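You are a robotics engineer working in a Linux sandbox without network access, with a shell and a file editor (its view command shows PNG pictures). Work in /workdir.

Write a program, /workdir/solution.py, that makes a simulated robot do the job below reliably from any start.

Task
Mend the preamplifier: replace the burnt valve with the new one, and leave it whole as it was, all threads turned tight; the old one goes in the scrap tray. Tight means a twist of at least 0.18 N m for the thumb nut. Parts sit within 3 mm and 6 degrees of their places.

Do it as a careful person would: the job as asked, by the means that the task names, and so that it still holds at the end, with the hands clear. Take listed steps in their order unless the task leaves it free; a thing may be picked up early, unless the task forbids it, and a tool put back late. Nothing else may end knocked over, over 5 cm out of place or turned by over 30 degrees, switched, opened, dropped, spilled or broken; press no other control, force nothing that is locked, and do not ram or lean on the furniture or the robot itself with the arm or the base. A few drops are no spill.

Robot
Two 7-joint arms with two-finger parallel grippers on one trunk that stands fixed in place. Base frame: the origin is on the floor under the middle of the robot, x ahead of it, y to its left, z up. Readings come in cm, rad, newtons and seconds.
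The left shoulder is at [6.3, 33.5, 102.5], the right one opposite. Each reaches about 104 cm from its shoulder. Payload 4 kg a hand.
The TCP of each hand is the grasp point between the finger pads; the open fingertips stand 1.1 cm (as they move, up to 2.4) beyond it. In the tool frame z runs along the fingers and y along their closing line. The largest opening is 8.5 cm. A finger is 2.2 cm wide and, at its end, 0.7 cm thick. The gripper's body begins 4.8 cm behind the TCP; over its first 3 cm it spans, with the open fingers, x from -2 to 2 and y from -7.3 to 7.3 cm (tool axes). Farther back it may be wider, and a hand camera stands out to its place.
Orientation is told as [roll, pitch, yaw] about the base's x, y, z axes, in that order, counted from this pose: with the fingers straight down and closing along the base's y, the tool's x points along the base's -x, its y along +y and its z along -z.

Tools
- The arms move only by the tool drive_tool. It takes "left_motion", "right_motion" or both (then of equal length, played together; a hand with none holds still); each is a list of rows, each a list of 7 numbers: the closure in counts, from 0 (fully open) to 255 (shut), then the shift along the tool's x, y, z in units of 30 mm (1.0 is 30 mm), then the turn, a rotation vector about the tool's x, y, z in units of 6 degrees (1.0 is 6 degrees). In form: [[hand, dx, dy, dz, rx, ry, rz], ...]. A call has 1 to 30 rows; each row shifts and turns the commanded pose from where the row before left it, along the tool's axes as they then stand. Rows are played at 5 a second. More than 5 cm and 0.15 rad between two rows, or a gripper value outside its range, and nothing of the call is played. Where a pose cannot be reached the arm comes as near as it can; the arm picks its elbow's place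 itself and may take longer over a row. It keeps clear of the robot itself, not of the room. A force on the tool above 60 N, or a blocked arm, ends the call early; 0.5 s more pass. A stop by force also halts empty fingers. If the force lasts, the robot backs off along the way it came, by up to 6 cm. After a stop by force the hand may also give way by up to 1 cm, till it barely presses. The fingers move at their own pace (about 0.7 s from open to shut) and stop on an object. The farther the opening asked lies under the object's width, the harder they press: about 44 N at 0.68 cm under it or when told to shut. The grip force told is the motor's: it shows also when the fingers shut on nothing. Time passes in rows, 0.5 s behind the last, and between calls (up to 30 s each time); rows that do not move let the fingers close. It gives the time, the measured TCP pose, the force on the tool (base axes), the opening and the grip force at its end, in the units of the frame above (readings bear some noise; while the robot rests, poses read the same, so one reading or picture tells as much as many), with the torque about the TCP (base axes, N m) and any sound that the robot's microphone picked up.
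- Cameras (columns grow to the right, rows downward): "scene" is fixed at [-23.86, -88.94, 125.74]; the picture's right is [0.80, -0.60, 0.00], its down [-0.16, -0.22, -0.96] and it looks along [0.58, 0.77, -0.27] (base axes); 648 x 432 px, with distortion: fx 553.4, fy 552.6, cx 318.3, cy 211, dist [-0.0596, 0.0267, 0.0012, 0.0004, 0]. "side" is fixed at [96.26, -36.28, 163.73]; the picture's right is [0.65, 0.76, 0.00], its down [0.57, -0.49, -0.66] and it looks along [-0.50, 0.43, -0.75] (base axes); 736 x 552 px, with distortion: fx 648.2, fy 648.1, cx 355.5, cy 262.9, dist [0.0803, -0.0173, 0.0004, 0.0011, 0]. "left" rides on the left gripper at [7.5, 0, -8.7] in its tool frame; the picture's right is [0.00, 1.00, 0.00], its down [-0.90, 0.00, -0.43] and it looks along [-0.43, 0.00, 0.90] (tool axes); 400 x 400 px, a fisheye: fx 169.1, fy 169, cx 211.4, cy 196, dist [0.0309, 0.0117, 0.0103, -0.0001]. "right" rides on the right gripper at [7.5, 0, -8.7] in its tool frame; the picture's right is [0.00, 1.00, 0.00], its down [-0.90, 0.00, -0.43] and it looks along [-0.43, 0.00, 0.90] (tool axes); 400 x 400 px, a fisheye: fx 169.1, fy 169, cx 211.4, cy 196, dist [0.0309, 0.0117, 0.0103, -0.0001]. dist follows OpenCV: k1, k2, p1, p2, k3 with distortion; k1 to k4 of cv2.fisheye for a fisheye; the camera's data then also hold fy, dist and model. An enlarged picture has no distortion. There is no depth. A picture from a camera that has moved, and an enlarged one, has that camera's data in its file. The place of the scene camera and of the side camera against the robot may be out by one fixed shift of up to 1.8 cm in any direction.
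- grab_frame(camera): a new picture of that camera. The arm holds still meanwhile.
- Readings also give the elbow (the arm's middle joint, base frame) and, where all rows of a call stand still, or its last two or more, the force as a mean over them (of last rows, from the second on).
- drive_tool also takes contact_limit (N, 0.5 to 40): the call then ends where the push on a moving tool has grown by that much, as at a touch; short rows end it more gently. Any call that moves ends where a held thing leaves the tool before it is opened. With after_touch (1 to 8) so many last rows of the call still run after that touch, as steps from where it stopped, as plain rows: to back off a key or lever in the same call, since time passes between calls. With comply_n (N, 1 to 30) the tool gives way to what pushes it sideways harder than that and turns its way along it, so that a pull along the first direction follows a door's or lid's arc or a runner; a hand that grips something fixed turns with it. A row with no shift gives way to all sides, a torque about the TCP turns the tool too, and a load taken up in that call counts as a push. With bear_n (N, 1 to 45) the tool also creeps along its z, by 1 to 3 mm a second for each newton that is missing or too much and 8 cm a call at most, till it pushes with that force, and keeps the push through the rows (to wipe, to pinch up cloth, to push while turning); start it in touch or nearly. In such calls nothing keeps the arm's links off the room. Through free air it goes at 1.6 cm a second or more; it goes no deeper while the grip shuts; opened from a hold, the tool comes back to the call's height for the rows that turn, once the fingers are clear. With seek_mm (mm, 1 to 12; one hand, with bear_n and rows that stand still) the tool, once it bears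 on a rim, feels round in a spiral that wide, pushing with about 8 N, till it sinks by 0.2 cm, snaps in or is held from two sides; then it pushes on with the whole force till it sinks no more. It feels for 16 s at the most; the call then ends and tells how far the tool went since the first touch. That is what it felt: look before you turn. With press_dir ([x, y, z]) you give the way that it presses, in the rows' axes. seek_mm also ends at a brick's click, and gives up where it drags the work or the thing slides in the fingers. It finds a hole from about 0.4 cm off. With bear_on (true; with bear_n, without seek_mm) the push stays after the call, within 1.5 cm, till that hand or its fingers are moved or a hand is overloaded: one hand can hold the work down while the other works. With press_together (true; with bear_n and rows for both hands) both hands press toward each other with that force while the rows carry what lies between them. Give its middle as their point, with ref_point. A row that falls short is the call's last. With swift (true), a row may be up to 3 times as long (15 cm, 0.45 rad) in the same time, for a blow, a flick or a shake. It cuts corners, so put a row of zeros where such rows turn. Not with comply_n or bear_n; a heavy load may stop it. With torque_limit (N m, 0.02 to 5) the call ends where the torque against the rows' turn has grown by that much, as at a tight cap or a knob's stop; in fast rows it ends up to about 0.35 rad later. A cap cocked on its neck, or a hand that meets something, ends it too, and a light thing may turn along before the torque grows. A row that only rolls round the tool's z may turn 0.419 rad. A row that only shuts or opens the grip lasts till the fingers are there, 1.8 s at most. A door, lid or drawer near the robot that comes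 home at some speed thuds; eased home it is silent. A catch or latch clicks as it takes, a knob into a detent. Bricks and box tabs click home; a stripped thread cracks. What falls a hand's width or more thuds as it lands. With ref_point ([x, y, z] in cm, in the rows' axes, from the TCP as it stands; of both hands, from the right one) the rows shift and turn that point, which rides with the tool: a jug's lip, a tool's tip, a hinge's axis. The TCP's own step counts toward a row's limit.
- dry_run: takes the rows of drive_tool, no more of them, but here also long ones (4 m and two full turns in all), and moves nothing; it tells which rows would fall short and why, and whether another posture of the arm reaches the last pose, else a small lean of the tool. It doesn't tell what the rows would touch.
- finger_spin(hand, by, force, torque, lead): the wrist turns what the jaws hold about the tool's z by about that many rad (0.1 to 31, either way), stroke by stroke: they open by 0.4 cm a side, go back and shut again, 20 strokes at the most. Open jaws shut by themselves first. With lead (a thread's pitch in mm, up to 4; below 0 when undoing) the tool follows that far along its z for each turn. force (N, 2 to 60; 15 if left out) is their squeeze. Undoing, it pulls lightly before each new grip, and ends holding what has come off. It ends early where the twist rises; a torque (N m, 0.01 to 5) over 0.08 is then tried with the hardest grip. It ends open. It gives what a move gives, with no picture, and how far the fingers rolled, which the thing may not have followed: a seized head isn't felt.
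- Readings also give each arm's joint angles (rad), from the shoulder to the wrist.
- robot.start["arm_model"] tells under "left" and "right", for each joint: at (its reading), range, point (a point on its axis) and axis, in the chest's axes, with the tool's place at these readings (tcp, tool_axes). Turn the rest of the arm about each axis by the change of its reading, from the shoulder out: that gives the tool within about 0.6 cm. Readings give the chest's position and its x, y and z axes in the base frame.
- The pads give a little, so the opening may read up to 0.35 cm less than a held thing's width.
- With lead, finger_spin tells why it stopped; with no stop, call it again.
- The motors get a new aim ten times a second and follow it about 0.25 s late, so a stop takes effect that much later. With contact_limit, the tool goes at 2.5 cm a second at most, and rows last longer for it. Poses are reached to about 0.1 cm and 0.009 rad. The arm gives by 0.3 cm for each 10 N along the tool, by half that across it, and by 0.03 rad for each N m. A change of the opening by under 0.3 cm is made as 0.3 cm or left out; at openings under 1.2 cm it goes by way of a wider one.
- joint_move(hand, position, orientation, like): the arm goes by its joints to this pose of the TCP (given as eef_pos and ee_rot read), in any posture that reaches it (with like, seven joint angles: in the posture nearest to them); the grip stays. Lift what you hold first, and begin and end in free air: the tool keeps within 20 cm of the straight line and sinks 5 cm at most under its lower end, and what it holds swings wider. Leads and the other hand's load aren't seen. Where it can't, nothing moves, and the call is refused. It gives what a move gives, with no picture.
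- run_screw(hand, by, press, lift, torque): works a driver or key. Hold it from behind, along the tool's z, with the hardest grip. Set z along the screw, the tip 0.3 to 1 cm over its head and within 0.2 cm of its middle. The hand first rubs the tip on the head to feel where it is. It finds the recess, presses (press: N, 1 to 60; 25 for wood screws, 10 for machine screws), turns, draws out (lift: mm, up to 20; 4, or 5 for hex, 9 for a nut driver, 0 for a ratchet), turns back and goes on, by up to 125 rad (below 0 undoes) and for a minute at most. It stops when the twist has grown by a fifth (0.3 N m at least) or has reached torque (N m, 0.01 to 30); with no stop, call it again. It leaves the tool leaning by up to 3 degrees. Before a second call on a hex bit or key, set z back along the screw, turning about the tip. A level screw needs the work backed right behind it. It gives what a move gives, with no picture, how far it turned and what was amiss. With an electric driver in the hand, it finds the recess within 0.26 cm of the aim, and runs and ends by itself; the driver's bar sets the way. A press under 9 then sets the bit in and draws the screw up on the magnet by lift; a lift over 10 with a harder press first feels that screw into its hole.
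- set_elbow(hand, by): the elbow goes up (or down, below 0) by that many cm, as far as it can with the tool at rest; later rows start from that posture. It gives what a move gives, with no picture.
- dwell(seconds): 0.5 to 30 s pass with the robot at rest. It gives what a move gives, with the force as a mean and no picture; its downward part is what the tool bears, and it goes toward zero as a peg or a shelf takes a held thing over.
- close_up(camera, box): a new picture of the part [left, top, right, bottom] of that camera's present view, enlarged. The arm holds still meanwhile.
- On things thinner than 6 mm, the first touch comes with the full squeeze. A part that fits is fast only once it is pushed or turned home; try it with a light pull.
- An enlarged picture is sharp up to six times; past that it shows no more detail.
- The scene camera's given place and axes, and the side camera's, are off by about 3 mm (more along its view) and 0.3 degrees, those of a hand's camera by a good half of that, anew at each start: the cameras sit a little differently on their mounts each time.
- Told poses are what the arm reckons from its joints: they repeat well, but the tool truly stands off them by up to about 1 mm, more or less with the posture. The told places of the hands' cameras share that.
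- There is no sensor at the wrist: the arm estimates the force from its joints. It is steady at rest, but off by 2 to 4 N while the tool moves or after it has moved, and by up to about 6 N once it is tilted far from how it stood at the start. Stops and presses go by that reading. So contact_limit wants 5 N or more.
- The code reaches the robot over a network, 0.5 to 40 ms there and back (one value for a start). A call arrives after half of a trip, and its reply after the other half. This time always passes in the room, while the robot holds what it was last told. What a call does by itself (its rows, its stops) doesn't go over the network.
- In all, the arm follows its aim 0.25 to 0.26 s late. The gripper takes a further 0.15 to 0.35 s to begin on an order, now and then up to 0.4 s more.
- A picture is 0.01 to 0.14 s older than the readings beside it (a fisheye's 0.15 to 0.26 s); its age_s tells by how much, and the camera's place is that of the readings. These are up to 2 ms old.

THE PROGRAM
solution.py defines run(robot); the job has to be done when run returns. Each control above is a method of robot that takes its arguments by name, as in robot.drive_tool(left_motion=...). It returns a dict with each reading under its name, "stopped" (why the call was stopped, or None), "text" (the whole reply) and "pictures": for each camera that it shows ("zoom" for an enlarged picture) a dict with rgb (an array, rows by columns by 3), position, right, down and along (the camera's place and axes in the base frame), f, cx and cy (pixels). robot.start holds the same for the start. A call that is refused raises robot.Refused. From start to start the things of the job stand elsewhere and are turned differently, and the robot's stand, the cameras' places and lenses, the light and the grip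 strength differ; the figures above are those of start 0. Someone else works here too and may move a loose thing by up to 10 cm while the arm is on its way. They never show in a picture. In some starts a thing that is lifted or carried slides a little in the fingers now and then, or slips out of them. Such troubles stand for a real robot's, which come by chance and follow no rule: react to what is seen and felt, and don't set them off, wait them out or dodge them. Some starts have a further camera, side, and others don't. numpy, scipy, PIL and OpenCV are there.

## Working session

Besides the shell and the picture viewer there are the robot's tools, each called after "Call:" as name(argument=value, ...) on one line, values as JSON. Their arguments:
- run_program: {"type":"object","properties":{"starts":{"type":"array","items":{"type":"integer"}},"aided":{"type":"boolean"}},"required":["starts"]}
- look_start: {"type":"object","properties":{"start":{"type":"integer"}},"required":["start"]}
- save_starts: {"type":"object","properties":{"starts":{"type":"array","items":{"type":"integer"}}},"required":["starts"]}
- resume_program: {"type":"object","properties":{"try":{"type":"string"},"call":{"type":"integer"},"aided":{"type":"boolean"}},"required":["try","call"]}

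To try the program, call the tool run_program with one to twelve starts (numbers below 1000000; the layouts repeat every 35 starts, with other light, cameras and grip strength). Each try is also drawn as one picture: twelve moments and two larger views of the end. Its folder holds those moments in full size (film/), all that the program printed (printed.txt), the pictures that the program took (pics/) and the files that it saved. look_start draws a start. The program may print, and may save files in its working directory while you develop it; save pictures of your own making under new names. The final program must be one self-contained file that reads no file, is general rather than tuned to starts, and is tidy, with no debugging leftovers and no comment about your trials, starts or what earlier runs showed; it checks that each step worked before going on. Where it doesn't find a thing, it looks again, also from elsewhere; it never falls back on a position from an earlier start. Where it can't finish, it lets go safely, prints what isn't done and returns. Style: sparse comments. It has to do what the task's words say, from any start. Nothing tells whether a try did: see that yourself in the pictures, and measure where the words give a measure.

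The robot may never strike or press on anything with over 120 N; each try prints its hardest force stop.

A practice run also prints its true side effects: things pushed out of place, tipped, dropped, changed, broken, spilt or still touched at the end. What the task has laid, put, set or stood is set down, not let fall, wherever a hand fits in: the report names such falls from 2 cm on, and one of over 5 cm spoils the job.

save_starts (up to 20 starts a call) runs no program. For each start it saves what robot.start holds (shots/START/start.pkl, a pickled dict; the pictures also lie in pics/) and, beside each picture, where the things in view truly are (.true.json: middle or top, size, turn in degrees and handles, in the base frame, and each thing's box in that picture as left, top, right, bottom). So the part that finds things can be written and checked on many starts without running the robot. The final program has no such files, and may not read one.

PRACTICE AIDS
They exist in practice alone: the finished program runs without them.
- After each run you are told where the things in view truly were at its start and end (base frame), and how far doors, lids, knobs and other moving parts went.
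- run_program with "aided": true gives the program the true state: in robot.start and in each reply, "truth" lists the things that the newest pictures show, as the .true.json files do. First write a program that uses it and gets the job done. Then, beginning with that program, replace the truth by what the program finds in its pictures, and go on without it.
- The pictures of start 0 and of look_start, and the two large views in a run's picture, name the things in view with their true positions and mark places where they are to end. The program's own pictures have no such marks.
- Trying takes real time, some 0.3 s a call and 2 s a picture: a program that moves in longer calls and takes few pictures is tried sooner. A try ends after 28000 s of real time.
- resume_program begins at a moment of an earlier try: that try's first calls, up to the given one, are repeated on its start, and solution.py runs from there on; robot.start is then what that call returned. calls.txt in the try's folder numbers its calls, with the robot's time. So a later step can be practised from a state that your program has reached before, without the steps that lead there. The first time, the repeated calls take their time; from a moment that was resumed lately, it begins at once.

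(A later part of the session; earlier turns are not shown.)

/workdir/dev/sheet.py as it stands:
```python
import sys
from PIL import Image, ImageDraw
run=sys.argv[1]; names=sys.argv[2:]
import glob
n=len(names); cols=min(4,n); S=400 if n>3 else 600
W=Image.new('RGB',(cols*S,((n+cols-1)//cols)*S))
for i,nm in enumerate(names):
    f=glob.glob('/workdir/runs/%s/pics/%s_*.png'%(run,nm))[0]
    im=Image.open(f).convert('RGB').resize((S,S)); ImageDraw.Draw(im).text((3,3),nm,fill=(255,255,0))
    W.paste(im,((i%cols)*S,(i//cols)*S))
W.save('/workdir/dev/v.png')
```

Call:
run_program(starts=[805,806,807,808,809,810,811,812,813,814,815,816])

```text
start 805: the program ran to its end; ended at 1587 s after 741 calls; force stops 0; side effects: none; picture: runs/048_start805/film.png
truly, at the start (base frame, cm): preamplifier chassis middle [56.8, 4.6, 84.1], turned -90.0 degrees; valve cage middle [54.9, 4.6, 85.4], turned -90.0 degrees; valve middle [54.9, 9.1, 85.0], turned -90.0 degrees; valve middle [54.9, 4.6, 85.0], turned -90.0 degrees; valve middle [61.3, -12.9, 80.9], turned -90.0 degrees; thumb nut middle [54.9, 12.8, 90.6], turned -90.0 degrees; thumb nut middle [54.9, -3.6, 90.6], turned -90.0 degrees; burnt valve middle [54.9, 0.1, 85.0], turned -90.0 degrees; scrap tray top [53.3, -22.6, 77.3], turned -90.0 degrees
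truly, at the end (base frame, cm): preamplifier chassis middle [56.9, 4.6, 84.1], turned -90.0 degrees; valve cage middle [54.9, 4.8, 85.4], turned -90.0 degrees; valve middle [55.0, 9.2, 85.0], turned -90.0 degrees; valve middle [55.0, 4.7, 85.0], turned -90.0 degrees; valve middle [54.9, 0.2, 85.0], turned -90.0 degrees; thumb nut middle [55.0, 12.9, 90.6], turned -103.0 degrees; thumb nut middle [54.9, -3.5, 90.6], turned -130.0 degrees; burnt valve middle [52.9, -22.4, 78.8], turned -178.0 degrees; scrap tray top [53.4, -22.6, 77.3], turned -90.0 degrees; preamplifier leaflet middle [57.5, 66.1, 89.3], turned -84.0 degrees; scrap tray middle [53.4, -22.6, 78.4], turned -90.0 degrees; disc writer verify button middle [73.0, -35.3, 80.2], slid to -0.0 (shut 0.0, open 0.2); cable tester test button middle [74.2, 39.5, 80.7], slid to -0.0 (shut 0.0, open 0.2); drum sampler erase button middle [73.5, -52.5, 80.7], slid to -0.0 (shut 0.0, open 0.2); disc writer write button middle [73.0, -23.7, 80.2], slid to -0.0 (shut 0.0, open 0.2)
truly, parts that move: cable tester test button slides from 0 (shut) to 2 (open) mm: -0 at the start, -0 to -0 on the way, -0 at the end; disc writer verify button slides from 0 (shut) to 2 (open) mm: -0 at the start, -0 to -0 on the way, -0 at the end; drum sampler erase button slides from 0 (shut) to 2 (open) mm: -0 at the start, -0 to -0 on the way, -0 at the end; disc writer write button slides from 0 (shut) to 2 (open) mm: -0 at the start, -0 to -0 on the way, -0 at the end; cassette deck forward button slides from 0 (shut) to 2 (open) mm: -0 at the start, -0 to -0 on the way, -0 at the end; cassette deck play button slides from 0 (shut) to 2 (open) mm: -0 at the start, -0 to -0 on the way, -0 at the end; cassette deck stop button slides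 from 0 (shut) to 2 (open) mm: -0 at the start, -0 to -0 on the way, -0 at the end; cassette deck rewind button slides from 0 (shut) to 2 (open) mm: -0 at the start, -0 to -0 on the way, -0 at the end
Done: find the amplifier.
Done: take off the left nut.
Done: take off the right nut.
Done: take off the cage.
Done: take off the clamp bar.
Done: find the burnt valve.
Done: put the burnt valve in the tray.
Done: plug in the new valve.
Done: put back the clamp bar.
Done: put back the cage.
Done: screw on the left nut.
Done: screw on the right nut.

start 806: the program ran to its end; ended at 1753 s after 781 calls; force stops 0; side effects: none; picture: runs/048_start806/film.png
truly, at the start (base frame, cm): preamplifier chassis middle [61.4, -1.4, 84.1], turned -91.0 degrees; valve cage middle [59.5, -1.4, 85.4], turned -91.0 degrees; valve middle [59.6, 3.1, 85.0], turned -91.0 degrees; valve middle [59.5, -1.4, 85.0], turned -91.0 degrees; valve middle [65.5, -19.0, 80.9], turned -91.0 degrees; thumb nut middle [59.7, 6.8, 90.6], turned -91.0 degrees; thumb nut middle [59.3, -9.6, 90.6], turned -91.0 degrees; burnt valve middle [59.4, -5.9, 85.0], turned -91.0 degrees; scrap tray top [57.2, -28.5, 77.3], turned -91.0 degrees
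truly, at the end (base frame, cm): preamplifier chassis middle [61.4, -1.5, 84.1], turned -91.0 degrees; valve cage middle [59.5, -1.3, 85.4], turned -92.0 degrees; valve middle [59.6, 3.1, 85.0], turned -91.0 degrees; valve middle [59.5, -1.4, 85.0], turned -91.0 degrees; valve middle [59.4, -5.9, 85.0], turned -92.0 degrees; thumb nut middle [59.7, 6.8, 90.6], turned -140.0 degrees; thumb nut middle [59.3, -9.6, 90.6], turned -153.0 degrees; burnt valve middle [58.0, -28.6, 78.8], turned 176.0 degrees; scrap tray top [57.2, -28.5, 77.3], turned -91.0 degrees; preamplifier leaflet middle [62.9, 59.0, 89.3], turned -94.0 degrees; scrap tray middle [57.2, -28.5, 78.4], turned -91.0 degrees
truly, parts that move: cassette deck dub button slides from 0 (shut) to 2 (open) mm: -0 at the start, -0 to -0 on the way, -0 at the end; cassette deck stop button slides from 0 (shut) to 2 (open) mm: -0 at the start, -0 to -0 on the way, -0 at the end; cassette deck input knob turns from 0 (shut) to 270 (open) degrees: 162 at the start, 162 to 162 on the way, 162 at the end; cassette deck forward button slides from 0 (shut) to 2 (open) mm: -0 at the start, -0 to -0 on the way, -0 at the end; cassette deck play button slides from 0 (shut) to 2 (open) mm: -0 at the start, -0 to -0 on the way, -0 at the end; cassette deck rewind button slides from 0 (shut) to 2 (open) mm: -0 at the start, -0 to -0 on the way, -0 at the end; cable tester test button slides from 0 (shut) to 2 (open) mm: -0 at the start, -0 to -0 on the way, -0 at the end; battery drawer slides from 0 (shut) to 336 (open) mm: 0 at the start, 0 to 0 on the way, 0 at the end
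Done: find the amplifier.
Done: take off the left nut.
Done: take off the right nut.
Done: take off the cage.
Done: take off the clamp bar.
Done: find the burnt valve.
Done: put the burnt valve in the tray.
Done: plug in the new valve.
Done: put back the clamp bar.
Done: put back the cage.
Done: screw on the left nut.
Done: screw on the right nut.

start 807: the program ran to its end; ended at 1995 s after 937 calls; force stops 0; side effects: none; picture: runs/048_start807/film.png
truly, at the start (base frame, cm): preamplifier chassis middle [61.9, 13.9, 84.1], turned -92.0 degrees; valve cage middle [60.0, 14.0, 85.4], turned -92.0 degrees; valve middle [60.1, 18.5, 85.0], turned -92.0 degrees; valve middle [60.0, 14.0, 85.0], turned -92.0 degrees; valve middle [65.7, -3.8, 80.9], turned -92.0 degrees; thumb nut middle [60.3, 22.2, 90.6], turned -92.0 degrees; thumb nut middle [59.6, 5.8, 90.6], turned -92.0 degrees; burnt valve middle [59.8, 9.5, 85.0], turned -92.0 degrees; scrap tray top [57.3, -13.1, 77.3], turned -92.0 degrees; scrap tray middle [57.3, -13.1, 78.4], turned -92.0 degrees; preamplifier service board middle [61.9, 13.9, 77.1], turned -92.0 degrees
truly, at the end (base frame, cm): preamplifier chassis middle [61.9, 13.9, 84.1], turned -92.0 degrees; valve cage middle [60.0, 13.9, 85.4], turned -92.0 degrees; valve middle [60.1, 18.5, 85.0], turned -92.0 degrees; valve middle [60.0, 14.0, 85.0], turned -92.0 degrees; valve middle [59.8, 9.5, 85.0], turned -92.0 degrees; thumb nut middle [60.3, 22.1, 90.6], turned 128.0 degrees; thumb nut middle [59.6, 5.8, 90.6], turned 154.0 degrees; burnt valve middle [58.8, -13.6, 78.8], turned 16.0 degrees; scrap tray top [57.3, -13.2, 77.3], turned -92.0 degrees; drum sampler erase button middle [78.5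, -42.5, 80.7], slid to -0.0 (shut 0.0, open 0.2); cassette deck power switch middle [80.9, 31.0, 83.5], turned to 0.0 degrees (shut 0.0, open 50.0)
truly, parts that move: cassette deck power switch turns from 0 (shut) to 50 (open) degrees: 0 at the start, 0 to 0 on the way, 0 at the end; drum sampler erase button slides from 0 (shut) to 2 (open) mm: -0 at the start, -0 to -0 on the way, -0 at the end; cassette deck forward button slides from 0 (shut) to 2 (open) mm: -0 at the start, -0 to -0 on the way, -0 at the end; cassette deck stop button slides from 0 (shut) to 2 (open) mm: -0 at the start, -0 to -0 on the way, -0 at the end; cassette deck play button slides from 0 (shut) to 2 (open) mm: -0 at the start, -0 to -0 on the way, -0 at the end; cassette deck dub button slides from 0 (shut) to 2 (open) mm: -0 at the start, -0 to -0 on the way, -0 at the end; cassette deck rewind button slides from 0 (shut) to 2 (open) mm: -0 at the start, -0 to -0 on the way, -0 at the end; cassette deck input knob turns from 0 (shut) to 270 (open) degrees: 162 at the start, 162 to 162 on the way, 162 at the end
Done: find the amplifier.
Done: take off the left nut.
Done: take off the right nut.
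Done: take off the cage.
Done: take off the clamp bar.
Done: find the burnt valve.
Done: put the burnt valve in the tray.
Done: plug in the new valve.
Done: put back the clamp bar.
Done: put back the cage.
Trouble: the left nut left the fingers.
Done: screw on the left nut.
Trouble: the right nut left the fingers.
Done: screw on the right nut.

start 808: the program ran to its end; ended at 1785 s after 809 calls; force stops 0; side effects: none; picture: runs/048_start808/film.png
truly, at the start (base frame, cm): preamplifier chassis middle [57.0, -46.5, 84.1], turned -135.0 degrees; valve cage middle [55.6, -45.2, 85.4], turned -135.0 degrees; valve middle [58.8, -42.0, 85.0], turned -135.0 degrees; valve middle [55.6, -45.2, 85.0], turned -135.0 degrees; valve middle [47.9, -62.1, 80.9], turned -135.0 degrees; thumb nut middle [61.4, -39.3, 90.6], turned -135.0 degrees; thumb nut middle [49.9, -51.0, 90.6], turned -135.0 degrees; burnt valve middle [52.5, -48.4, 85.0], turned -135.0 degrees; scrap tray top [35.4, -63.4, 77.3], turned -135.0 degrees
truly, at the end (base frame, cm): preamplifier chassis middle [57.0, -46.5, 84.1], turned -135.0 degrees; valve cage middle [55.7, -45.2, 85.4], turned -135.0 degrees; valve middle [58.8, -42.0, 85.0], turned -135.0 degrees; valve middle [55.7, -45.2, 85.0], turned -135.0 degrees; valve middle [52.5, -48.4, 85.0], turned -135.0 degrees; thumb nut middle [61.4, -39.4, 90.6], turned -6.0 degrees; thumb nut middle [49.9, -51.0, 90.6], turned 141.0 degrees; burnt valve middle [33.8, -62.9, 78.8], turned -42.0 degrees; scrap tray top [35.4, -63.4, 77.3], turned -135.0 degrees; preamplifier service board middle [57.0, -46.5, 77.1], turned -135.0 degrees; cassette deck stop button middle [67.9, -58.7, 82.6], slid to -0.0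 (shut 0.0, open 0.2); cassette deck forward button middle [70.7, -55.8, 82.6], slid to -0.0 (shut 0.0, open 0.2); cassette deck dub button middle [65.1, -61.5, 82.6], slid to -0.0 (shut 0.0, open 0.2); cassette deck play button middle [73.5, -53.0, 82.6], slid to -0.0 (shut 0.0, open 0.2); cassette deck rewind button middle [76.4, -50.2, 82.6], slid to -0.0 (shut 0.0, open 0.2); cassette deck input knob middle [61.2, -67.5, 83.1], turned to 162.0 degrees (shut 0.0, open 270.0)
truly, parts that move: cassette deck stop button slides from 0 (shut) to 2 (open) mm: -0 at the start, -0 to -0 on the way, -0 at the end; cassette deck forward button slides from 0 (shut) to 2 (open) mm: -0 at the start, -0 to -0 on the way, -0 at the end; cassette deck dub button slides from 0 (shut) to 2 (open) mm: -0 at the start, -0 to -0 on the way, -0 at the end; cassette deck play button slides from 0 (shut) to 2 (open) mm: -0 at the start, -0 to -0 on the way, -0 at the end; cassette deck rewind button slides from 0 (shut) to 2 (open) mm: -0 at the start, -0 to -0 on the way, -0 at the end; cassette deck input knob turns from 0 (shut) to 270 (open) degrees: 162 at the start, 162 to 162 on the way, 162 at the end; cassette deck power switch turns from 0 (shut) to 50 (open) degrees: 0 at the start, 0 to 0 on the way, 0 at the end; cable tester test button slides from 0 (shut) to 2 (open) mm: -0 at the start, -0 to -0 on the way, -0 at the end
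Done: find the amplifier.
Done: take off the left nut.
Done: take off the right nut.
Trouble: stopped in row 5 (right hand): the held thing left the tool; the commanded pose is now the measured one.
Trouble: the cage left the fingers.
Done: take off the cage.
Done: take off the clamp bar.
Done: find the burnt valve.
Done: put the burnt valve in the tray.
Done: plug in the new valve.
Done: put back the clamp bar.
Done: put back the cage.
Done: screw on the left nut.
Done: screw on the right nut.

start 809: the program ran to its end; ended at 1841 s after 851 calls; force stops 0; side effects: none; picture: runs/048_start809/film.png
truly, at the start (base frame, cm): preamplifier chassis middle [57.0, 8.6, 84.1], turned -92.0 degrees; valve cage middle [55.1, 8.7, 85.4], turned -92.0 degrees; valve middle [55.3, 13.2, 85.0], turned -92.0 degrees; valve middle [55.1, 8.7, 85.0], turned -92.0 degrees; valve middle [60.9, -9.0, 80.9], turned -92.0 degrees; thumb nut middle [55.4, 16.9, 90.6], turned -92.0 degrees; thumb nut middle [54.8, 0.5, 90.6], turned -92.0 degrees; burnt valve middle [55.0, 4.2, 85.0], turned -92.0 degrees; scrap tray top [52.5, -18.4, 77.3], turned -92.0 degrees; scrap tray middle [52.5, -18.4, 78.4], turned -92.0 degrees; disc writer write button middle [73.0, -18.7, 80.2], slid to -0.0 (shut 0.0, open 0.2)
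truly, at the end (base frame, cm): preamplifier chassis middle [57.0, 8.7, 84.1], turned -92.0 degrees; clamp bar middle [55.1, 8.7, 89.0], turned -92.0 degrees; valve cage middle [55.2, 8.7, 85.4], turned -92.0 degrees; valve middle [55.3, 13.2, 85.0], turned -92.0 degrees; valve middle [55.1, 8.7, 85.0], turned -92.0 degrees; valve middle [55.0, 4.2, 85.0], turned -92.0 degrees; thumb nut middle [55.5, 16.9, 90.6], turned -55.0 degrees; thumb nut middle [54.8, 0.5, 90.6], turned 159.0 degrees; burnt valve middle [52.0, -17.8, 78.8], turned -175.0 degrees; scrap tray top [52.5, -18.4, 77.3], turned -92.0 degrees; cable tester test button middle [74.2, 44.5, 80.7], slid to -0.0 (shut 0.0, open 0.2); drum sampler erase button middle [73.5, -47.5, 80.7], slid to -0.0 (shut 0.0, open 0.2); cassette deck power switch middle [75.9, 26.0, 83.5], turned to 0.0 degrees (shut 0.0, open 50.0); disc writer verify button middle [73.0, -30.3, 80.2], slid to -0.0 (shut 0.0, open 0.2); scrap tray middle [52.5, -18.4, 78.4], turned -92.0 degrees; drum sampler play button middle [76.5, -47.5, 80.7], slid to -0.0 (shut 0.0, open 0.2)
truly, parts that move: disc writer write button slides from 0 (shut) to 2 (open) mm: -0 at the start, -0 to -0 on the way, -0 at the end; cable tester test button slides from 0 (shut) to 2 (open) mm: -0 at the start, -0 to -0 on the way, -0 at the end; cassette deck power switch turns from 0 (shut) to 50 (open) degrees: 0 at the start, 0 to 0 on the way, 0 at the end; drum sampler erase button slides from 0 (shut) to 2 (open) mm: -0 at the start, -0 to -0 on the way, -0 at the end; drum sampler play button slides from 0 (shut) to 2 (open) mm: -0 at the start, -0 to -0 on the way, -0 at the end; cassette deck forward button slides from 0 (shut) to 2 (open) mm: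 -0 at the start, -0 to -0 on the way, -0 at the end; cassette deck stop button slides from 0 (shut) to 2 (open) mm: -0 at the start, -0 to -0 on the way, -0 at the end; cassette deck play button slides from 0 (shut) to 2 (open) mm: -0 at the start, -0 to -0 on the way, -0 at the end
Done: find the amplifier.
Done: take off the left nut.
Done: take off the right nut.
Trouble: stopped in row 5 (left hand): the held thing left the tool; the commanded pose is now the measured one.
Done: take off the cage.
Done: take off the clamp bar.
Done: find the burnt valve.
Done: put the burnt valve in the tray.
Done: plug in the new valve.
Done: put back the clamp bar.
Done: put back the cage.
Done: screw on the left nut.
Done: screw on the right nut.

start 810: the program ran to its end; ended at 1609 s after 750 calls; force stops 0; side effects: none; picture: runs/048_start810/film.png
truly, at the start (base frame, cm): preamplifier chassis middle [66.2, 11.1, 84.1], turned -88.0 degrees; valve cage middle [64.3, 11.1, 85.4], turned -88.0 degrees; valve middle [64.1, 15.6, 85.0], turned -88.0 degrees; valve middle [64.3, 11.1, 85.0], turned -88.0 degrees; valve middle [71.4, -6.2, 80.9], turned -88.0 degrees; thumb nut middle [63.9, 19.3, 90.6], turned -88.0 degrees; thumb nut middle [64.6, 2.9, 90.6], turned -88.0 degrees; burnt valve middle [64.5, 6.6, 85.0], turned -88.0 degrees; scrap tray top [63.8, -16.2, 77.3], turned -88.0 degrees; scrap tray middle [63.8, -16.2, 78.4], turned -88.0 degrees
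truly, at the end (base frame, cm): preamplifier chassis middle [66.2, 11.1, 84.1], turned -88.0 degrees; valve cage middle [64.3, 11.1, 85.4], turned -88.0 degrees; valve middle [64.1, 15.6, 85.0], turned -88.0 degrees; valve middle [64.3, 11.1, 85.0], turned -88.0 degrees; valve middle [64.5, 6.6, 85.0], turned -88.0 degrees; thumb nut middle [63.9, 19.3, 90.6], turned -146.0 degrees; thumb nut middle [64.6, 2.9, 90.6], turned -155.0 degrees; burnt valve middle [62.7, -16.6, 78.8], turned -161.0 degrees; scrap tray top [63.8, -16.2, 77.3], turned -88.0 degrees
truly, parts that move: cassette deck forward button slides from 0 (shut) to 2 (open) mm: -0 at the start, -0 to -0 on the way, -0 at the end; cassette deck stop button slides from 0 (shut) to 2 (open) mm: -0 at the start, -0 to -0 on the way, -0 at the end; cassette deck play button slides from 0 (shut) to 2 (open) mm: -0 at the start, -0 to -0 on the way, -0 at the end; cassette deck dub button slides from 0 (shut) to 2 (open) mm: -0 at the start, -0 to -0 on the way, -0 at the end; cassette deck rewind button slides from 0 (shut) to 2 (open) mm: -0 at the start, -0 to -0 on the way, -0 at the end; cassette deck input knob turns from 0 (shut) to 270 (open) degrees: 162 at the start, 162 to 162 on the way, 162 at the end; disc writer write button slides from 0 (shut) to 2 (open) mm: -0 at the start, -0 to -0 on the way, -0 at the end; cassette deck power switch turns from 0 (shut) to 50 (open) degrees: 0 at the start, 0 to 0 on the way, 0 at the end
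Done: find the amplifier.
Done: take off the left nut.
Done: take off the right nut.
Done: take off the cage.
Done: take off the clamp bar.
Done: find the burnt valve.
Done: put the burnt valve in the tray.
Done: plug in the new valve.
Done: put back the clamp bar.
Done: put back the cage.
Done: screw on the left nut.
Done: screw on the right nut.

start 811: the program ran to its end; ended at 1724 s after 771 calls; force stops 0; side effects: none; picture: runs/048_start811/film.png
truly, at the start (base frame, cm): preamplifier chassis middle [67.4, 9.1, 84.1], turned -92.0 degrees; valve cage middle [65.5, 9.2, 85.4], turned -92.0 degrees; valve middle [65.6, 13.7, 85.0], turned -92.0 degrees; valve middle [65.5, 9.2, 85.0], turned -92.0 degrees; valve middle [71.4, -8.5, 80.9], turned -92.0 degrees; thumb nut middle [65.7, 17.4, 90.6], turned -92.0 degrees; thumb nut middle [65.3, 1.0, 90.6], turned -92.0 degrees; burnt valve middle [65.4, 4.7, 85.0], turned -92.0 degrees; scrap tray top [63.2, -18.0, 77.3], turned -92.0 degrees; scrap tray middle [63.2, -18.0, 78.4], turned -92.0 degrees
truly, at the end (base frame, cm): preamplifier chassis middle [67.4, 9.1, 84.1], turned -92.0 degrees; valve cage middle [65.6, 9.2, 85.4], turned -92.0 degrees; valve middle [65.6, 13.6, 85.0], turned -92.0 degrees; valve middle [65.5, 9.1, 85.0], turned -92.0 degrees; valve middle [65.4, 4.7, 85.0], turned -92.0 degrees; thumb nut middle [65.7, 17.3, 90.6], turned -159.0 degrees; thumb nut middle [65.3, 1.0, 90.6], turned 23.0 degrees; burnt valve middle [63.1, -17.4, 78.8], turned 62.0 degrees; scrap tray top [63.2, -18.0, 77.3], turned -92.0 degrees
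truly, parts that move: cassette deck play button slides from 0 (shut) to 2 (open) mm: -0 at the start, -0 to -0 on the way, -0 at the end; cassette deck forward button slides from 0 (shut) to 2 (open) mm: -0 at the start, -0 to -0 on the way, -0 at the end; cassette deck rewind button slides from 0 (shut) to 2 (open) mm: -0 at the start, -0 to -0 on the way, -0 at the end; cassette deck stop button slides from 0 (shut) to 2 (open) mm: -0 at the start, -0 to -0 on the way, -0 at the end; cassette deck dub button slides from 0 (shut) to 2 (open) mm: -0 at the start, -0 to -0 on the way, -0 at the end; cassette deck power switch turns from 0 (shut) to 50 (open) degrees: 0 at the start, 0 to 0 on the way, 0 at the end; cassette deck input knob turns from 0 (shut) to 270 (open) degrees: 162 at the start, 162 to 162 on the way, 162 at the end; disc writer write button slides from 0 (shut) to 2 (open) mm: -0 at the start, -0 to -0 on the way, -0 at the end
Done: find the amplifier.
Done: take off the left nut.
Done: take off the right nut.
Done: take off the cage.
Done: take off the clamp bar.
Done: find the burnt valve.
Done: put the burnt valve in the tray.
Done: plug in the new valve.
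Done: put back the clamp bar.
Done: put back the cage.
Done: screw on the left nut.
Done: screw on the right nut.

start 812: the program ran to its end; ended at 1743 s after 785 calls; force stops 0; side effects: none; picture: runs/048_start812/film.png
truly, at the start (base frame, cm): preamplifier chassis middle [55.7, 16.2, 84.1], turned -88.0 degrees; valve cage middle [53.8, 16.2, 85.4], turned -88.0 degrees; valve middle [53.7, 20.6, 85.0], turned -88.0 degrees; valve middle [53.8, 16.2, 85.0], turned -88.0 degrees; valve middle [60.7, -1.2, 80.9], turned -88.0 degrees; thumb nut middle [53.6, 24.3, 90.6], turned -88.0 degrees; thumb nut middle [54.0, 8.0, 90.6], turned -88.0 degrees; burnt valve middle [53.9, 11.7, 85.0], turned -88.0 degrees; scrap tray top [53.0, -11.1, 77.3], turned -88.0 degrees; scrap tray middle [53.0, -11.1, 78.4], turned -88.0 degrees; preamplifier service board middle [55.7, 16.2, 77.1], turned -88.0 degrees; cassette deck rewind button middle [74.5, 28.5, 82.6], slid to -0.0 (shut 0.0, open 0.2); cassette deck power switch middle [75.9, 36.0, 83.5], turned to 0.0 degrees (shut 0.0, open 50.0); cassette deck play button middle [74.5, 24.5, 82.6], slid to -0.0 (shut 0.0, open 0.2); disc writer write button middle [73.0, -8.7, 80.2], slid to -0.0 (shut 0.0, open 0.2); cassette deck forward button middle [74.5, 20.5, 82.6], slid to -0.0 (shut 0.0, open 0.2)
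truly, at the end (base frame, cm): preamplifier chassis middle [55.7, 16.2, 84.1], turned -88.0 degrees; clamp bar middle [53.7, 16.2, 89.0], turned -88.0 degrees; valve cage middle [53.9, 16.2, 85.4], turned -89.0 degrees; valve middle [53.7, 20.7, 85.0], turned -88.0 degrees; valve middle [53.8, 16.2, 85.0], turned -88.0 degrees; valve middle [53.9, 11.7, 85.0], turned -89.0 degrees; thumb nut middle [53.6, 24.4, 90.6], turned 135.0 degrees; thumb nut middle [54.0, 8.0, 90.6], turned -94.0 degrees; burnt valve middle [53.0, -11.1, 78.8], turned 112.0 degrees; scrap tray top [53.0, -11.1, 77.3], turned -88.0 degrees; cassette deck power switch middle [75.9, 36.0, 83.5], turned to 0.0 degrees (shut 0.0, open 50.0); drum sampler erase button middle [73.5, -37.5, 80.7], slid to -0.0 (shut 0.0, open 0.2); cassette deck rewind button middle [74.5, 28.5, 82.6], slid to -0.0 (shut 0.0, open 0.2); cassette deck play button middle [74.5, 24.5, 82.6], slid to -0.0 (shut 0.0, open 0.2); sampler hat pad middle [75.0, -45.6, 80.8], slid to -0.0 (shut 0.0, open 0.2); drum sampler play button middle [76.5, -37.5, 80.7], slid to -0.0 (shut 0.0, open 0.2)
truly, parts that move: cassette deck rewind button slides from 0 (shut) to 2 (open) mm: -0 at the start, -0 to -0 on the way, -0 at the end; cassette deck power switch turns from 0 (shut) to 50 (open) degrees: 0 at the start, 0 to 0 on the way, 0 at the end; cassette deck play button slides from 0 (shut) to 2 (open) mm: -0 at the start, -0 to -0 on the way, -0 at the end; disc writer write button slides from 0 (shut) to 2 (open) mm: -0 at the start, -0 to -0 on the way, -0 at the end; cassette deck forward button slides from 0 (shut) to 2 (open) mm: -0 at the start, -0 to -0 on the way, -0 at the end; disc writer verify button slides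 from 0 (shut) to 2 (open) mm: -0 at the start, -0 to -0 on the way, -0 at the end; drum sampler erase button slides from 0 (shut) to 2 (open) mm: -0 at the start, -0 to -0 on the way, -0 at the end; sampler hat pad slides from 0 (shut) to 2 (open) mm: -0 at the start, -0 to -0 on the way, -0 at the end
Done: find the amplifier.
Done: take off the left nut.
Done: take off the right nut.
Done: take off the cage.
Done: take off the clamp bar.
Done: find the burnt valve.
Done: put the burnt valve in the tray.
Done: plug in the new valve.
Done: put back the clamp bar.
Done: put back the cage.
Done: screw on the left nut.
Done: screw on the right nut.

start 813: the program ran to its end; ended at 1650 s after 769 calls; force stops 0; side effects: none; picture: runs/048_start813/film.png
truly, at the start (base frame, cm): preamplifier chassis middle [62.6, 1.2, 84.1], turned -91.0 degrees; valve cage middle [60.7, 1.3, 85.4], turned -91.0 degrees; valve middle [60.8, 5.8, 85.0], turned -91.0 degrees; valve middle [60.7, 1.3, 85.0], turned -91.0 degrees; valve middle [66.7, -16.4, 80.9], turned -91.0 degrees; thumb nut middle [60.9, 9.4, 90.6], turned -91.0 degrees; thumb nut middle [60.5, -6.9, 90.6], turned -91.0 degrees; burnt valve middle [60.6, -3.2, 85.0], turned -91.0 degrees; scrap tray top [58.5, -25.9, 77.3], turned -91.0 degrees; scrap tray middle [58.5, -25.9, 78.4], turned -91.0 degrees
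truly, at the end (base frame, cm): preamplifier chassis middle [62.6, 1.2, 84.1], turned -91.0 degrees; valve cage middle [60.6, 1.2, 85.4], turned -91.0 degrees; valve middle [60.8, 5.8, 85.0], turned -91.0 degrees; valve middle [60.7, 1.3, 85.0], turned -91.0 degrees; valve middle [60.6, -3.2, 85.0], turned -83.0 degrees; thumb nut middle [60.9, 9.5, 90.6], turned -30.0 degrees; thumb nut middle [60.5, -6.9, 90.6], turned 24.0 degrees; burnt valve middle [58.4, -26.6, 78.8], turned 50.0 degrees; scrap tray top [58.4, -25.9, 77.3], turned -91.0 degrees; preamplifier leaflet middle [61.5, 60.1, 89.3], turned -91.0 degrees; scrap tray middle [58.4, -25.9, 78.4], turned -91.0 degrees
truly, parts that move: cassette deck forward button slides from 0 (shut) to 2 (open) mm: -0 at the start, -0 to -0 on the way, -0 at the end; cassette deck play button slides from 0 (shut) to 2 (open) mm: -0 at the start, -0 to -0 on the way, -0 at the end; cassette deck stop button slides from 0 (shut) to 2 (open) mm: -0 at the start, -0 to -0 on the way, -0 at the end; cassette deck rewind button slides from 0 (shut) to 2 (open) mm: -0 at the start, -0 to -0 on the way, -0 at the end; cassette deck dub button slides from 0 (shut) to 2 (open) mm: -0 at the start, -0 to -0 on the way, -0 at the end; cassette deck input knob turns from 0 (shut) to 270 (open) degrees: 162 at the start, 162 to 162 on the way, 162 at the end; cassette deck power switch turns from 0 (shut) to 50 (open) degrees: 0 at the start, 0 to 0 on the way, 0 at the end; cable tester test button slides from 0 (shut) to 2 (open) mm: -0 at the start, -0 to -0 on the way, -0 at the end
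Done: find the amplifier.
Done: take off the left nut.
Done: take off the right nut.
Done: take off the cage.
Done: take off the clamp bar.
Done: find the burnt valve.
Done: put the burnt valve in the tray.
Done: plug in the new valve.
Done: put back the clamp bar.
Done: put back the cage.
Done: screw on the left nut.
Done: screw on the right nut.

start 814: the program ran to its end; ended at 1831 s after 883 calls; force stops 0; side effects: none; picture: runs/048_start814/film.png
truly, at the start (base frame, cm): preamplifier chassis middle [61.0, 3.4, 84.1], turned -88.0 degrees; valve cage middle [59.1, 3.3, 85.4], turned -88.0 degrees; valve middle [58.9, 7.8, 85.0], turned -88.0 degrees; valve middle [59.1, 3.3, 85.0], turned -88.0 degrees; valve middle [66.2, -13.9, 80.9], turned -88.0 degrees; thumb nut middle [58.8, 11.5, 90.6], turned -88.0 degrees; thumb nut middle [59.4, -4.9, 90.6], turned -88.0 degrees; burnt valve middle [59.3, -1.2, 85.0], turned -88.0 degrees; scrap tray top [58.5, -23.9, 77.3], turned -88.0 degrees; preamplifier service board middle [61.0, 3.4, 77.1], turned -88.0 degrees
truly, at the end (base frame, cm): preamplifier chassis middle [61.0, 3.4, 84.1], turned -88.0 degrees; valve cage middle [59.0, 3.3, 85.4], turned -88.0 degrees; valve middle [58.9, 7.8, 85.0], turned -88.0 degrees; valve middle [59.1, 3.3, 85.0], turned -88.0 degrees; valve middle [59.3, -1.2, 85.0], turned -88.0 degrees; thumb nut middle [58.8, 11.5, 90.6], turned -108.0 degrees; thumb nut middle [59.4, -4.9, 90.6], turned -60.0 degrees; burnt valve middle [56.3, -22.8, 78.8], turned 1.0 degrees; scrap tray top [58.5, -23.9, 77.3], turned -88.0 degrees; preamplifier leaflet middle [61.9, 63.0, 89.3], turned -89.0 degrees; scrap tray middle [58.5, -23.9,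 78.4], turned -88.0 degrees
truly, parts that move: cassette deck forward button slides from 0 (shut) to 2 (open) mm: -0 at the start, -0 to -0 on the way, -0 at the end; cassette deck play button slides from 0 (shut) to 2 (open) mm: -0 at the start, -0 to -0 on the way, -0 at the end; cassette deck stop button slides from 0 (shut) to 2 (open) mm: -0 at the start, -0 to -0 on the way, -0 at the end; cassette deck rewind button slides from 0 (shut) to 2 (open) mm: -0 at the start, -0 to -0 on the way, -0 at the end; cassette deck dub button slides from 0 (shut) to 2 (open) mm: -0 at the start, -0 to -0 on the way, -0 at the end; cassette deck input knob turns from 0 (shut) to 270 (open) degrees: 162 at the start, 162 to 162 on the way, 162 at the end; cassette deck power switch turns from 0 (shut) to 50 (open) degrees: 0 at the start, 0 to 0 on the way, 0 at the end; cable tester test button slides from 0 (shut) to 2 (open) mm: -0 at the start, -0 to -0 on the way, -0 at the end
Done: find the amplifier.
Trouble: the left nut left the fingers.
Done: take off the left nut.
Done: take off the right nut.
Done: take off the cage.
Done: take off the clamp bar.
Done: find the burnt valve.
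Done: put the burnt valve in the tray.
Done: plug in the new valve.
Done: put back the clamp bar.
Done: put back the cage.
Done: screw on the left nut.
Done: screw on the right nut.

start 815: the program ran to its end; ended at 1677 s after 779 calls; force stops 0; side effects: none; picture: runs/048_start815/film.png
truly, at the start (base frame, cm): preamplifier chassis middle [47.0, 8.6, 84.1], turned -88.0 degrees; valve cage middle [45.1, 8.5, 85.4], turned -88.0 degrees; valve middle [45.0, 13.0, 85.0], turned -88.0 degrees; valve middle [45.1, 8.5, 85.0], turned -88.0 degrees; valve middle [52.0, -8.8, 80.9], turned -88.0 degrees; thumb nut middle [44.9, 16.7, 90.6], turned -88.0 degrees; thumb nut middle [45.4, 0.3, 90.6], turned -88.0 degrees; burnt valve middle [45.3, 4.0, 85.0], turned -88.0 degrees; scrap tray top [44.3, -18.7, 77.3], turned -88.0 degrees; scrap tray middle [44.3, -18.7, 78.4], turned -88.0 degrees; disc writer write button middle [63.0, -18.7, 80.2], slid to -0.0 (shut 0.0, open 0.2); cassette deck input knob middle [66.0, -4.5, 83.1], turned to 162.0 degrees (shut 0.0, open 270.0); disc writer verify button middle [63.0, -30.3, 80.2], slid to -0.0 (shut 0.0, open 0.2); cassette deck dub button middle [64.5, 2.5, 82.6], slid to -0.0 (shut 0.0, open 0.2); cassette deck stop button middle [64.5, 6.5, 82.6], slid to -0.0 (shut 0.0, open 0.2); disc writer lid middle [73.2, -24.5, 82.0], turned to -0.0 degrees (shut 0.0, open 100.0)
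truly, at the end (base frame, cm): preamplifier chassis middle [47.0, 8.6, 84.1], turned -88.0 degrees; valve cage middle [45.2, 8.6, 85.4], turned -88.0 degrees; valve middle [45.0, 13.0, 85.0], turned -88.0 degrees; valve middle [45.1, 8.5, 85.0], turned -88.0 degrees; valve middle [45.3, 4.0, 85.0], turned -88.0 degrees; thumb nut middle [44.9, 16.7, 90.6], turned 163.0 degrees; thumb nut middle [45.4, 0.3, 90.6], turned 2.0 degrees; burnt valve middle [43.3, -19.3, 78.8], turned -165.0 degrees; scrap tray top [44.3, -18.7, 77.3], turned -88.0 degrees; cable tester test button middle [64.2, 44.5, 80.7], slid to -0.0 (shut 0.0, open 0.2); drum sampler erase button middle [63.5, -47.5, 80.7], slid to -0.0 (shut 0.0, open 0.2); cassette deck power switch middle [65.9, 26.0, 83.5], turned to 0.0 degrees (shut 0.0, open 50.0); disc writer verify button middle [63.0, -30.3, 80.2], slid to -0.0 (shut 0.0, open 0.2); drum sampler play button middle [66.5, -47.5, 80.7], slid to -0.0 (shut 0.0, open 0.2); drum sampler record button middle [69.5, -47.5, 80.7], slid to -0.0 (shut 0.0, open 0.2); sampler hat pad middle [65.0, -55.6, 80.8], slid to -0.0 (shut 0.0, open 0.2)
truly, parts that move: disc writer write button slides from 0 (shut) to 2 (open) mm: -0 at the start, -0 to -0 on the way, -0 at the end; cassette deck input knob turns from 0 (shut) to 270 (open) degrees: 162 at the start, 162 to 162 on the way, 162 at the end; disc writer verify button slides from 0 (shut) to 2 (open) mm: -0 at the start, -0 to -0 on the way, -0 at the end; cassette deck dub button slides from 0 (shut) to 2 (open) mm: -0 at the start, -0 to -0 on the way, -0 at the end; cassette deck stop button slides from 0 (shut) to 2 (open) mm: -0 at the start, -0 to -0 on the way, -0 at the end; disc writer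 lid turns from 0 (shut) to 100 (open) degrees: -0 at the start, -0 to -0 on the way, -0 at the end; cable tester test button slides from 0 (shut) to 2 (open) mm: -0 at the start, -0 to -0 on the way, -0 at the end; cassette deck power switch turns from 0 (shut) to 50 (open) degrees: 0 at the start, 0 to 0 on the way, 0 at the end
Done: find the amplifier.
Done: take off the left nut.
Done: take off the right nut.
Done: take off the cage.
Done: take off the clamp bar.
Done: find the burnt valve.
Done: put the burnt valve in the tray.
Done: plug in the new valve.
Done: put back the clamp bar.
Done: put back the cage.
Done: screw on the left nut.
Done: screw on the right nut.

start 816: the program ran to its end; ended at 1890 s after 836 calls; force stops 0; side effects: none; picture: runs/048_start816/film.png
truly, at the start (base frame, cm): preamplifier chassis middle [61.6, 3.0, 84.1], turned -93.0 degrees; valve cage middle [59.7, 3.1, 85.4], turned -93.0 degrees; valve middle [59.9, 7.6, 85.0], turned -93.0 degrees; valve middle [59.7, 3.1, 85.0], turned -93.0 degrees; valve middle [65.1, -14.7, 80.9], turned -93.0 degrees; thumb nut middle [60.1, 11.3, 90.6], turned -93.0 degrees; thumb nut middle [59.2, -5.1, 90.6], turned -93.0 degrees; burnt valve middle [59.4, -1.4, 85.0], turned -93.0 degrees; scrap tray top [56.6, -24.0, 77.3], turned -93.0 degrees
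truly, at the end (base frame, cm): preamplifier chassis middle [61.6, 3.0, 84.1], turned -93.0 degrees; valve cage middle [59.6, 3.1, 85.4], turned -93.0 degrees; valve middle [59.9, 7.6, 85.0], turned -93.0 degrees; valve middle [59.7, 3.1, 85.0], turned -93.0 degrees; valve middle [59.4, -1.4, 85.0], turned -93.0 degrees; thumb nut middle [60.1, 11.3, 90.6], turned 108.0 degrees; thumb nut middle [59.2, -5.1, 90.6], turned -133.0 degrees; burnt valve middle [56.6, -24.1, 78.8], turned 145.0 degrees; scrap tray top [56.6, -24.0, 77.3], turned -93.0 degrees; preamplifier leaflet middle [63.6, 60.6, 89.3], turned -90.0 degrees; scrap tray middle [56.6, -24.0, 78.4], turned -93.0 degrees
truly, parts that move: cassette deck forward button slides from 0 (shut) to 2 (open) mm: -0 at the start, -0 to -0 on the way, -0 at the end; cassette deck play button slides from 0 (shut) to 2 (open) mm: -0 at the start, -0 to -0 on the way, -0 at the end; cassette deck stop button slides from 0 (shut) to 2 (open) mm: -0 at the start, -0 to -0 on the way, -0 at the end; cassette deck rewind button slides from 0 (shut) to 2 (open) mm: -0 at the start, -0 to -0 on the way, -0 at the end; cassette deck dub button slides from 0 (shut) to 2 (open) mm: -0 at the start, -0 to -0 on the way, -0 at the end; cassette deck input knob turns from 0 (shut) to 270 (open) degrees: 162 at the start, 162 to 162 on the way, 162 at the end; play well lid turns from 0 (shut) to 100 (open) degrees: -0 at the start, -0 to -0 on the way, -0 at the end; battery drawer slides from 0 (shut) to 336 (open) mm: 0 at the start, 0 to 0 on the way, 0 at the end
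Done: find the amplifier.
Done: take off the left nut.
Done: take off the right nut.
Done: take off the cage.
Done: take off the clamp bar.
Done: find the burnt valve.
Done: put the burnt valve in the tray.
Done: plug in the new valve.
Done: put back the clamp bar.
Done: put back the cage.
Done: screw on the left nut.
Done: screw on the right nut.
```

View /workdir/runs/048_start808/film.png

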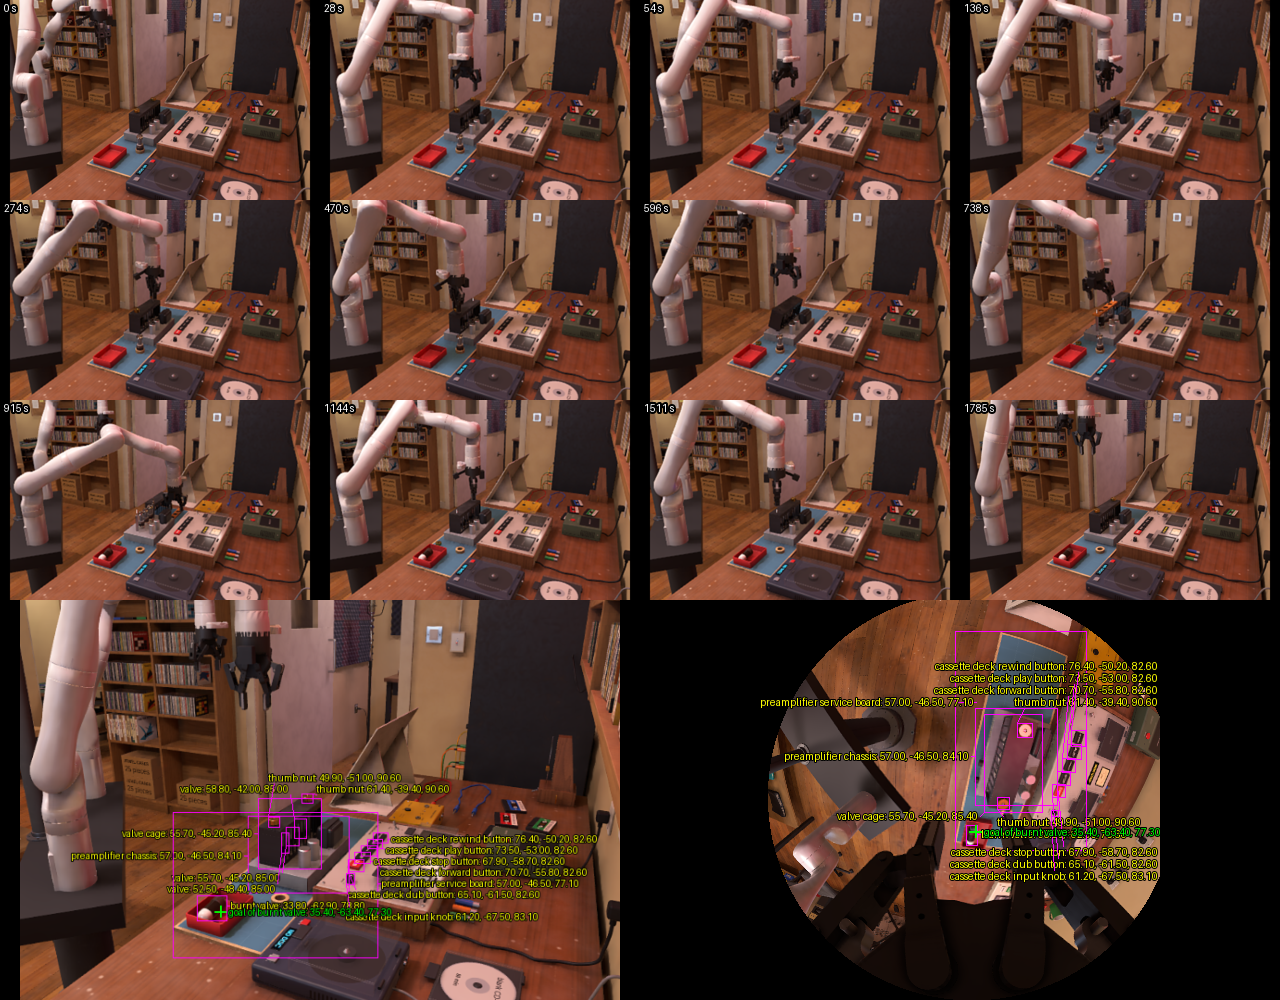

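```bash
cd /workdir && cp solution.py final_v7.py && cp -r src src_v7 && for r in 808 809 813; do echo $r; ls runs/048_start$r/pics/*.png | sed 's#.*/##; s/.png//; s/_zoom//' | sort -n | tr '\n' ' '; echo; done; grep -n "finger_spin" runs/048_start808/calls.txt | head -8;  grep -n "finger_spin" runs/048_start809/calls.txt | head -8
```

```text
808
000_left 000_right 000_scene 000_side 001_left 002_right 003_scene 011 016 017 022 023 028 029 033 034 039 040 046 051 068 072 087 091 107 112 121 128 133 149 153 166 171 188 192 199 205 210 226_right 231_right 235_right 236 242 247 261 273_right 277_right 281_right 282 287 293 307 311 320 326 331 344 348 354 360 361 366 372 383 387 392 398 406 407 412 417 429 434 435 440 454 460 466 472 486 487 488 493 497 506 512 519 524 535 536 537 541 545 558 563 569 574 589 594 595 600 613 618 631 635 650 654 666 671 685 689 703 708 722 726 732 737 753 758 759 766 775 779 791 795 808 812 824 828 843 847 
809
000_left 000_right 000_scene 000_side 001_left 002_right 003_scene 011 016 017 022 023 028 029 033 034 039 040 049 050 055 056 061 062 066 067 072 073 082 087 102 106 123 128 140 145 154 159 164 176 181 196 200 215 219 229 235 240 260_left 264_left 269_left 275_left 280_left 286_left 293_left 297_left 301_left 302 308 314 327 331 345_left 349_left 353_left 354 360 365 377 381 390 395 396 401 407 420 424 428 434 443 444 452 458 468 473 474 481 492 497 506 513 528 529 530 535 539 549 554 560 566 579 580 581 586 590 601 607 613 620 625 639 643 644 650 657 660 670 674 688 693 708 712 724 728 743 747 760 764 770 775 791 796 797 804 816 821 834 839 852 856 870 874 889 894 
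813
000_left 000_right 000_scene 000_side 001_left 002_right 003_scene 012 017 018 023 024 029 030 034 035 040 041 050 051 056 057 062 063 067 068 073 074 084 088 106 110 123 128 143 148 157 167 172 188 193 206 210 225 229 238 247 253 266 271 277 283 289 304 308 315 320 321 329 336 350 354 358 364 373 374 380 385 398 404 405 410 423 428 437 444 460 461 462 467 471 478 481 491 496 502 507 519 520 521 526 531 541 547 553 558 573 579 580 586 598 602 616 621 635 640 654 659 673 677 685 690 705 710 711 717 724 732 737 749 753 765 770 784 788 802 807 
49:49 127.7 s finger_spin
65:65 209.4 s finger_spin
84:84 274.3 s finger_spin
123:123 386.6 s finger_spin
139:139 469.9 s finger_spin
159:159 536.6 s finger_spin
590:590 1144.0 s finger_spin
608:608 1223.2 s finger_spin
78:78 157.5 s finger_spin
97:97 241.5 s finger_spin
113:113 322.4 s finger_spin
146:146 428.4 s finger_spin
165:165 510.8 s finger_spin
183:183 591.5 s finger_spin
642:642 1255.4 s finger_spin
661:661 1335.8 s finger_spin
```

```bash
cd /workdir && python dev/sheet.py 048_start808 199 205 210 226 231 235 242 247 261 273 277 281 287 293 307 311 && cp dev/v.png dev/v1.png && python dev/sheet.py 048_start809 235 240 260 264 269 275 280 286 293 297 301 308 314 327 331 345; sed -n 190,222p runs/048_start808/calls.txt | tr '\n' ';'
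```

```text
190 583.8 s drive_tool;191 586.4 s drive_tool;192 587.1 s drive_tool;193 589.0 s drive_tool;194 591.1 s drive_tool;195 592.8 s drive_tool;196 594.3 s dwell;197 596.0 s drive_tool;198 596.8 s drive_tool;199 600.3 s drive_tool;200 601.2 s drive_tool;201 603.4 s drive_tool;202 604.1 s drive_tool;203 605.1 s dwell;204 605.1 s grab_frame;205 605.9 s drive_tool;206 607.6 s drive_tool;207 608.5 s drive_tool;208 609.5 s dwell;209 609.5 s grab_frame;210 611.2 s drive_tool;211 612.0 s drive_tool;212 613.0 s dwell;213 613.0 s grab_frame;214 624.9 s close_up;215 627.6 s drive_tool;216 628.3 s drive_tool;217 629.0 s drive_tool;218 630.0 s dwell;219 630.1 s close_up;220 631.3 s drive_tool;221 632.6 s drive_tool;222 633.4 s drive_tool;
```

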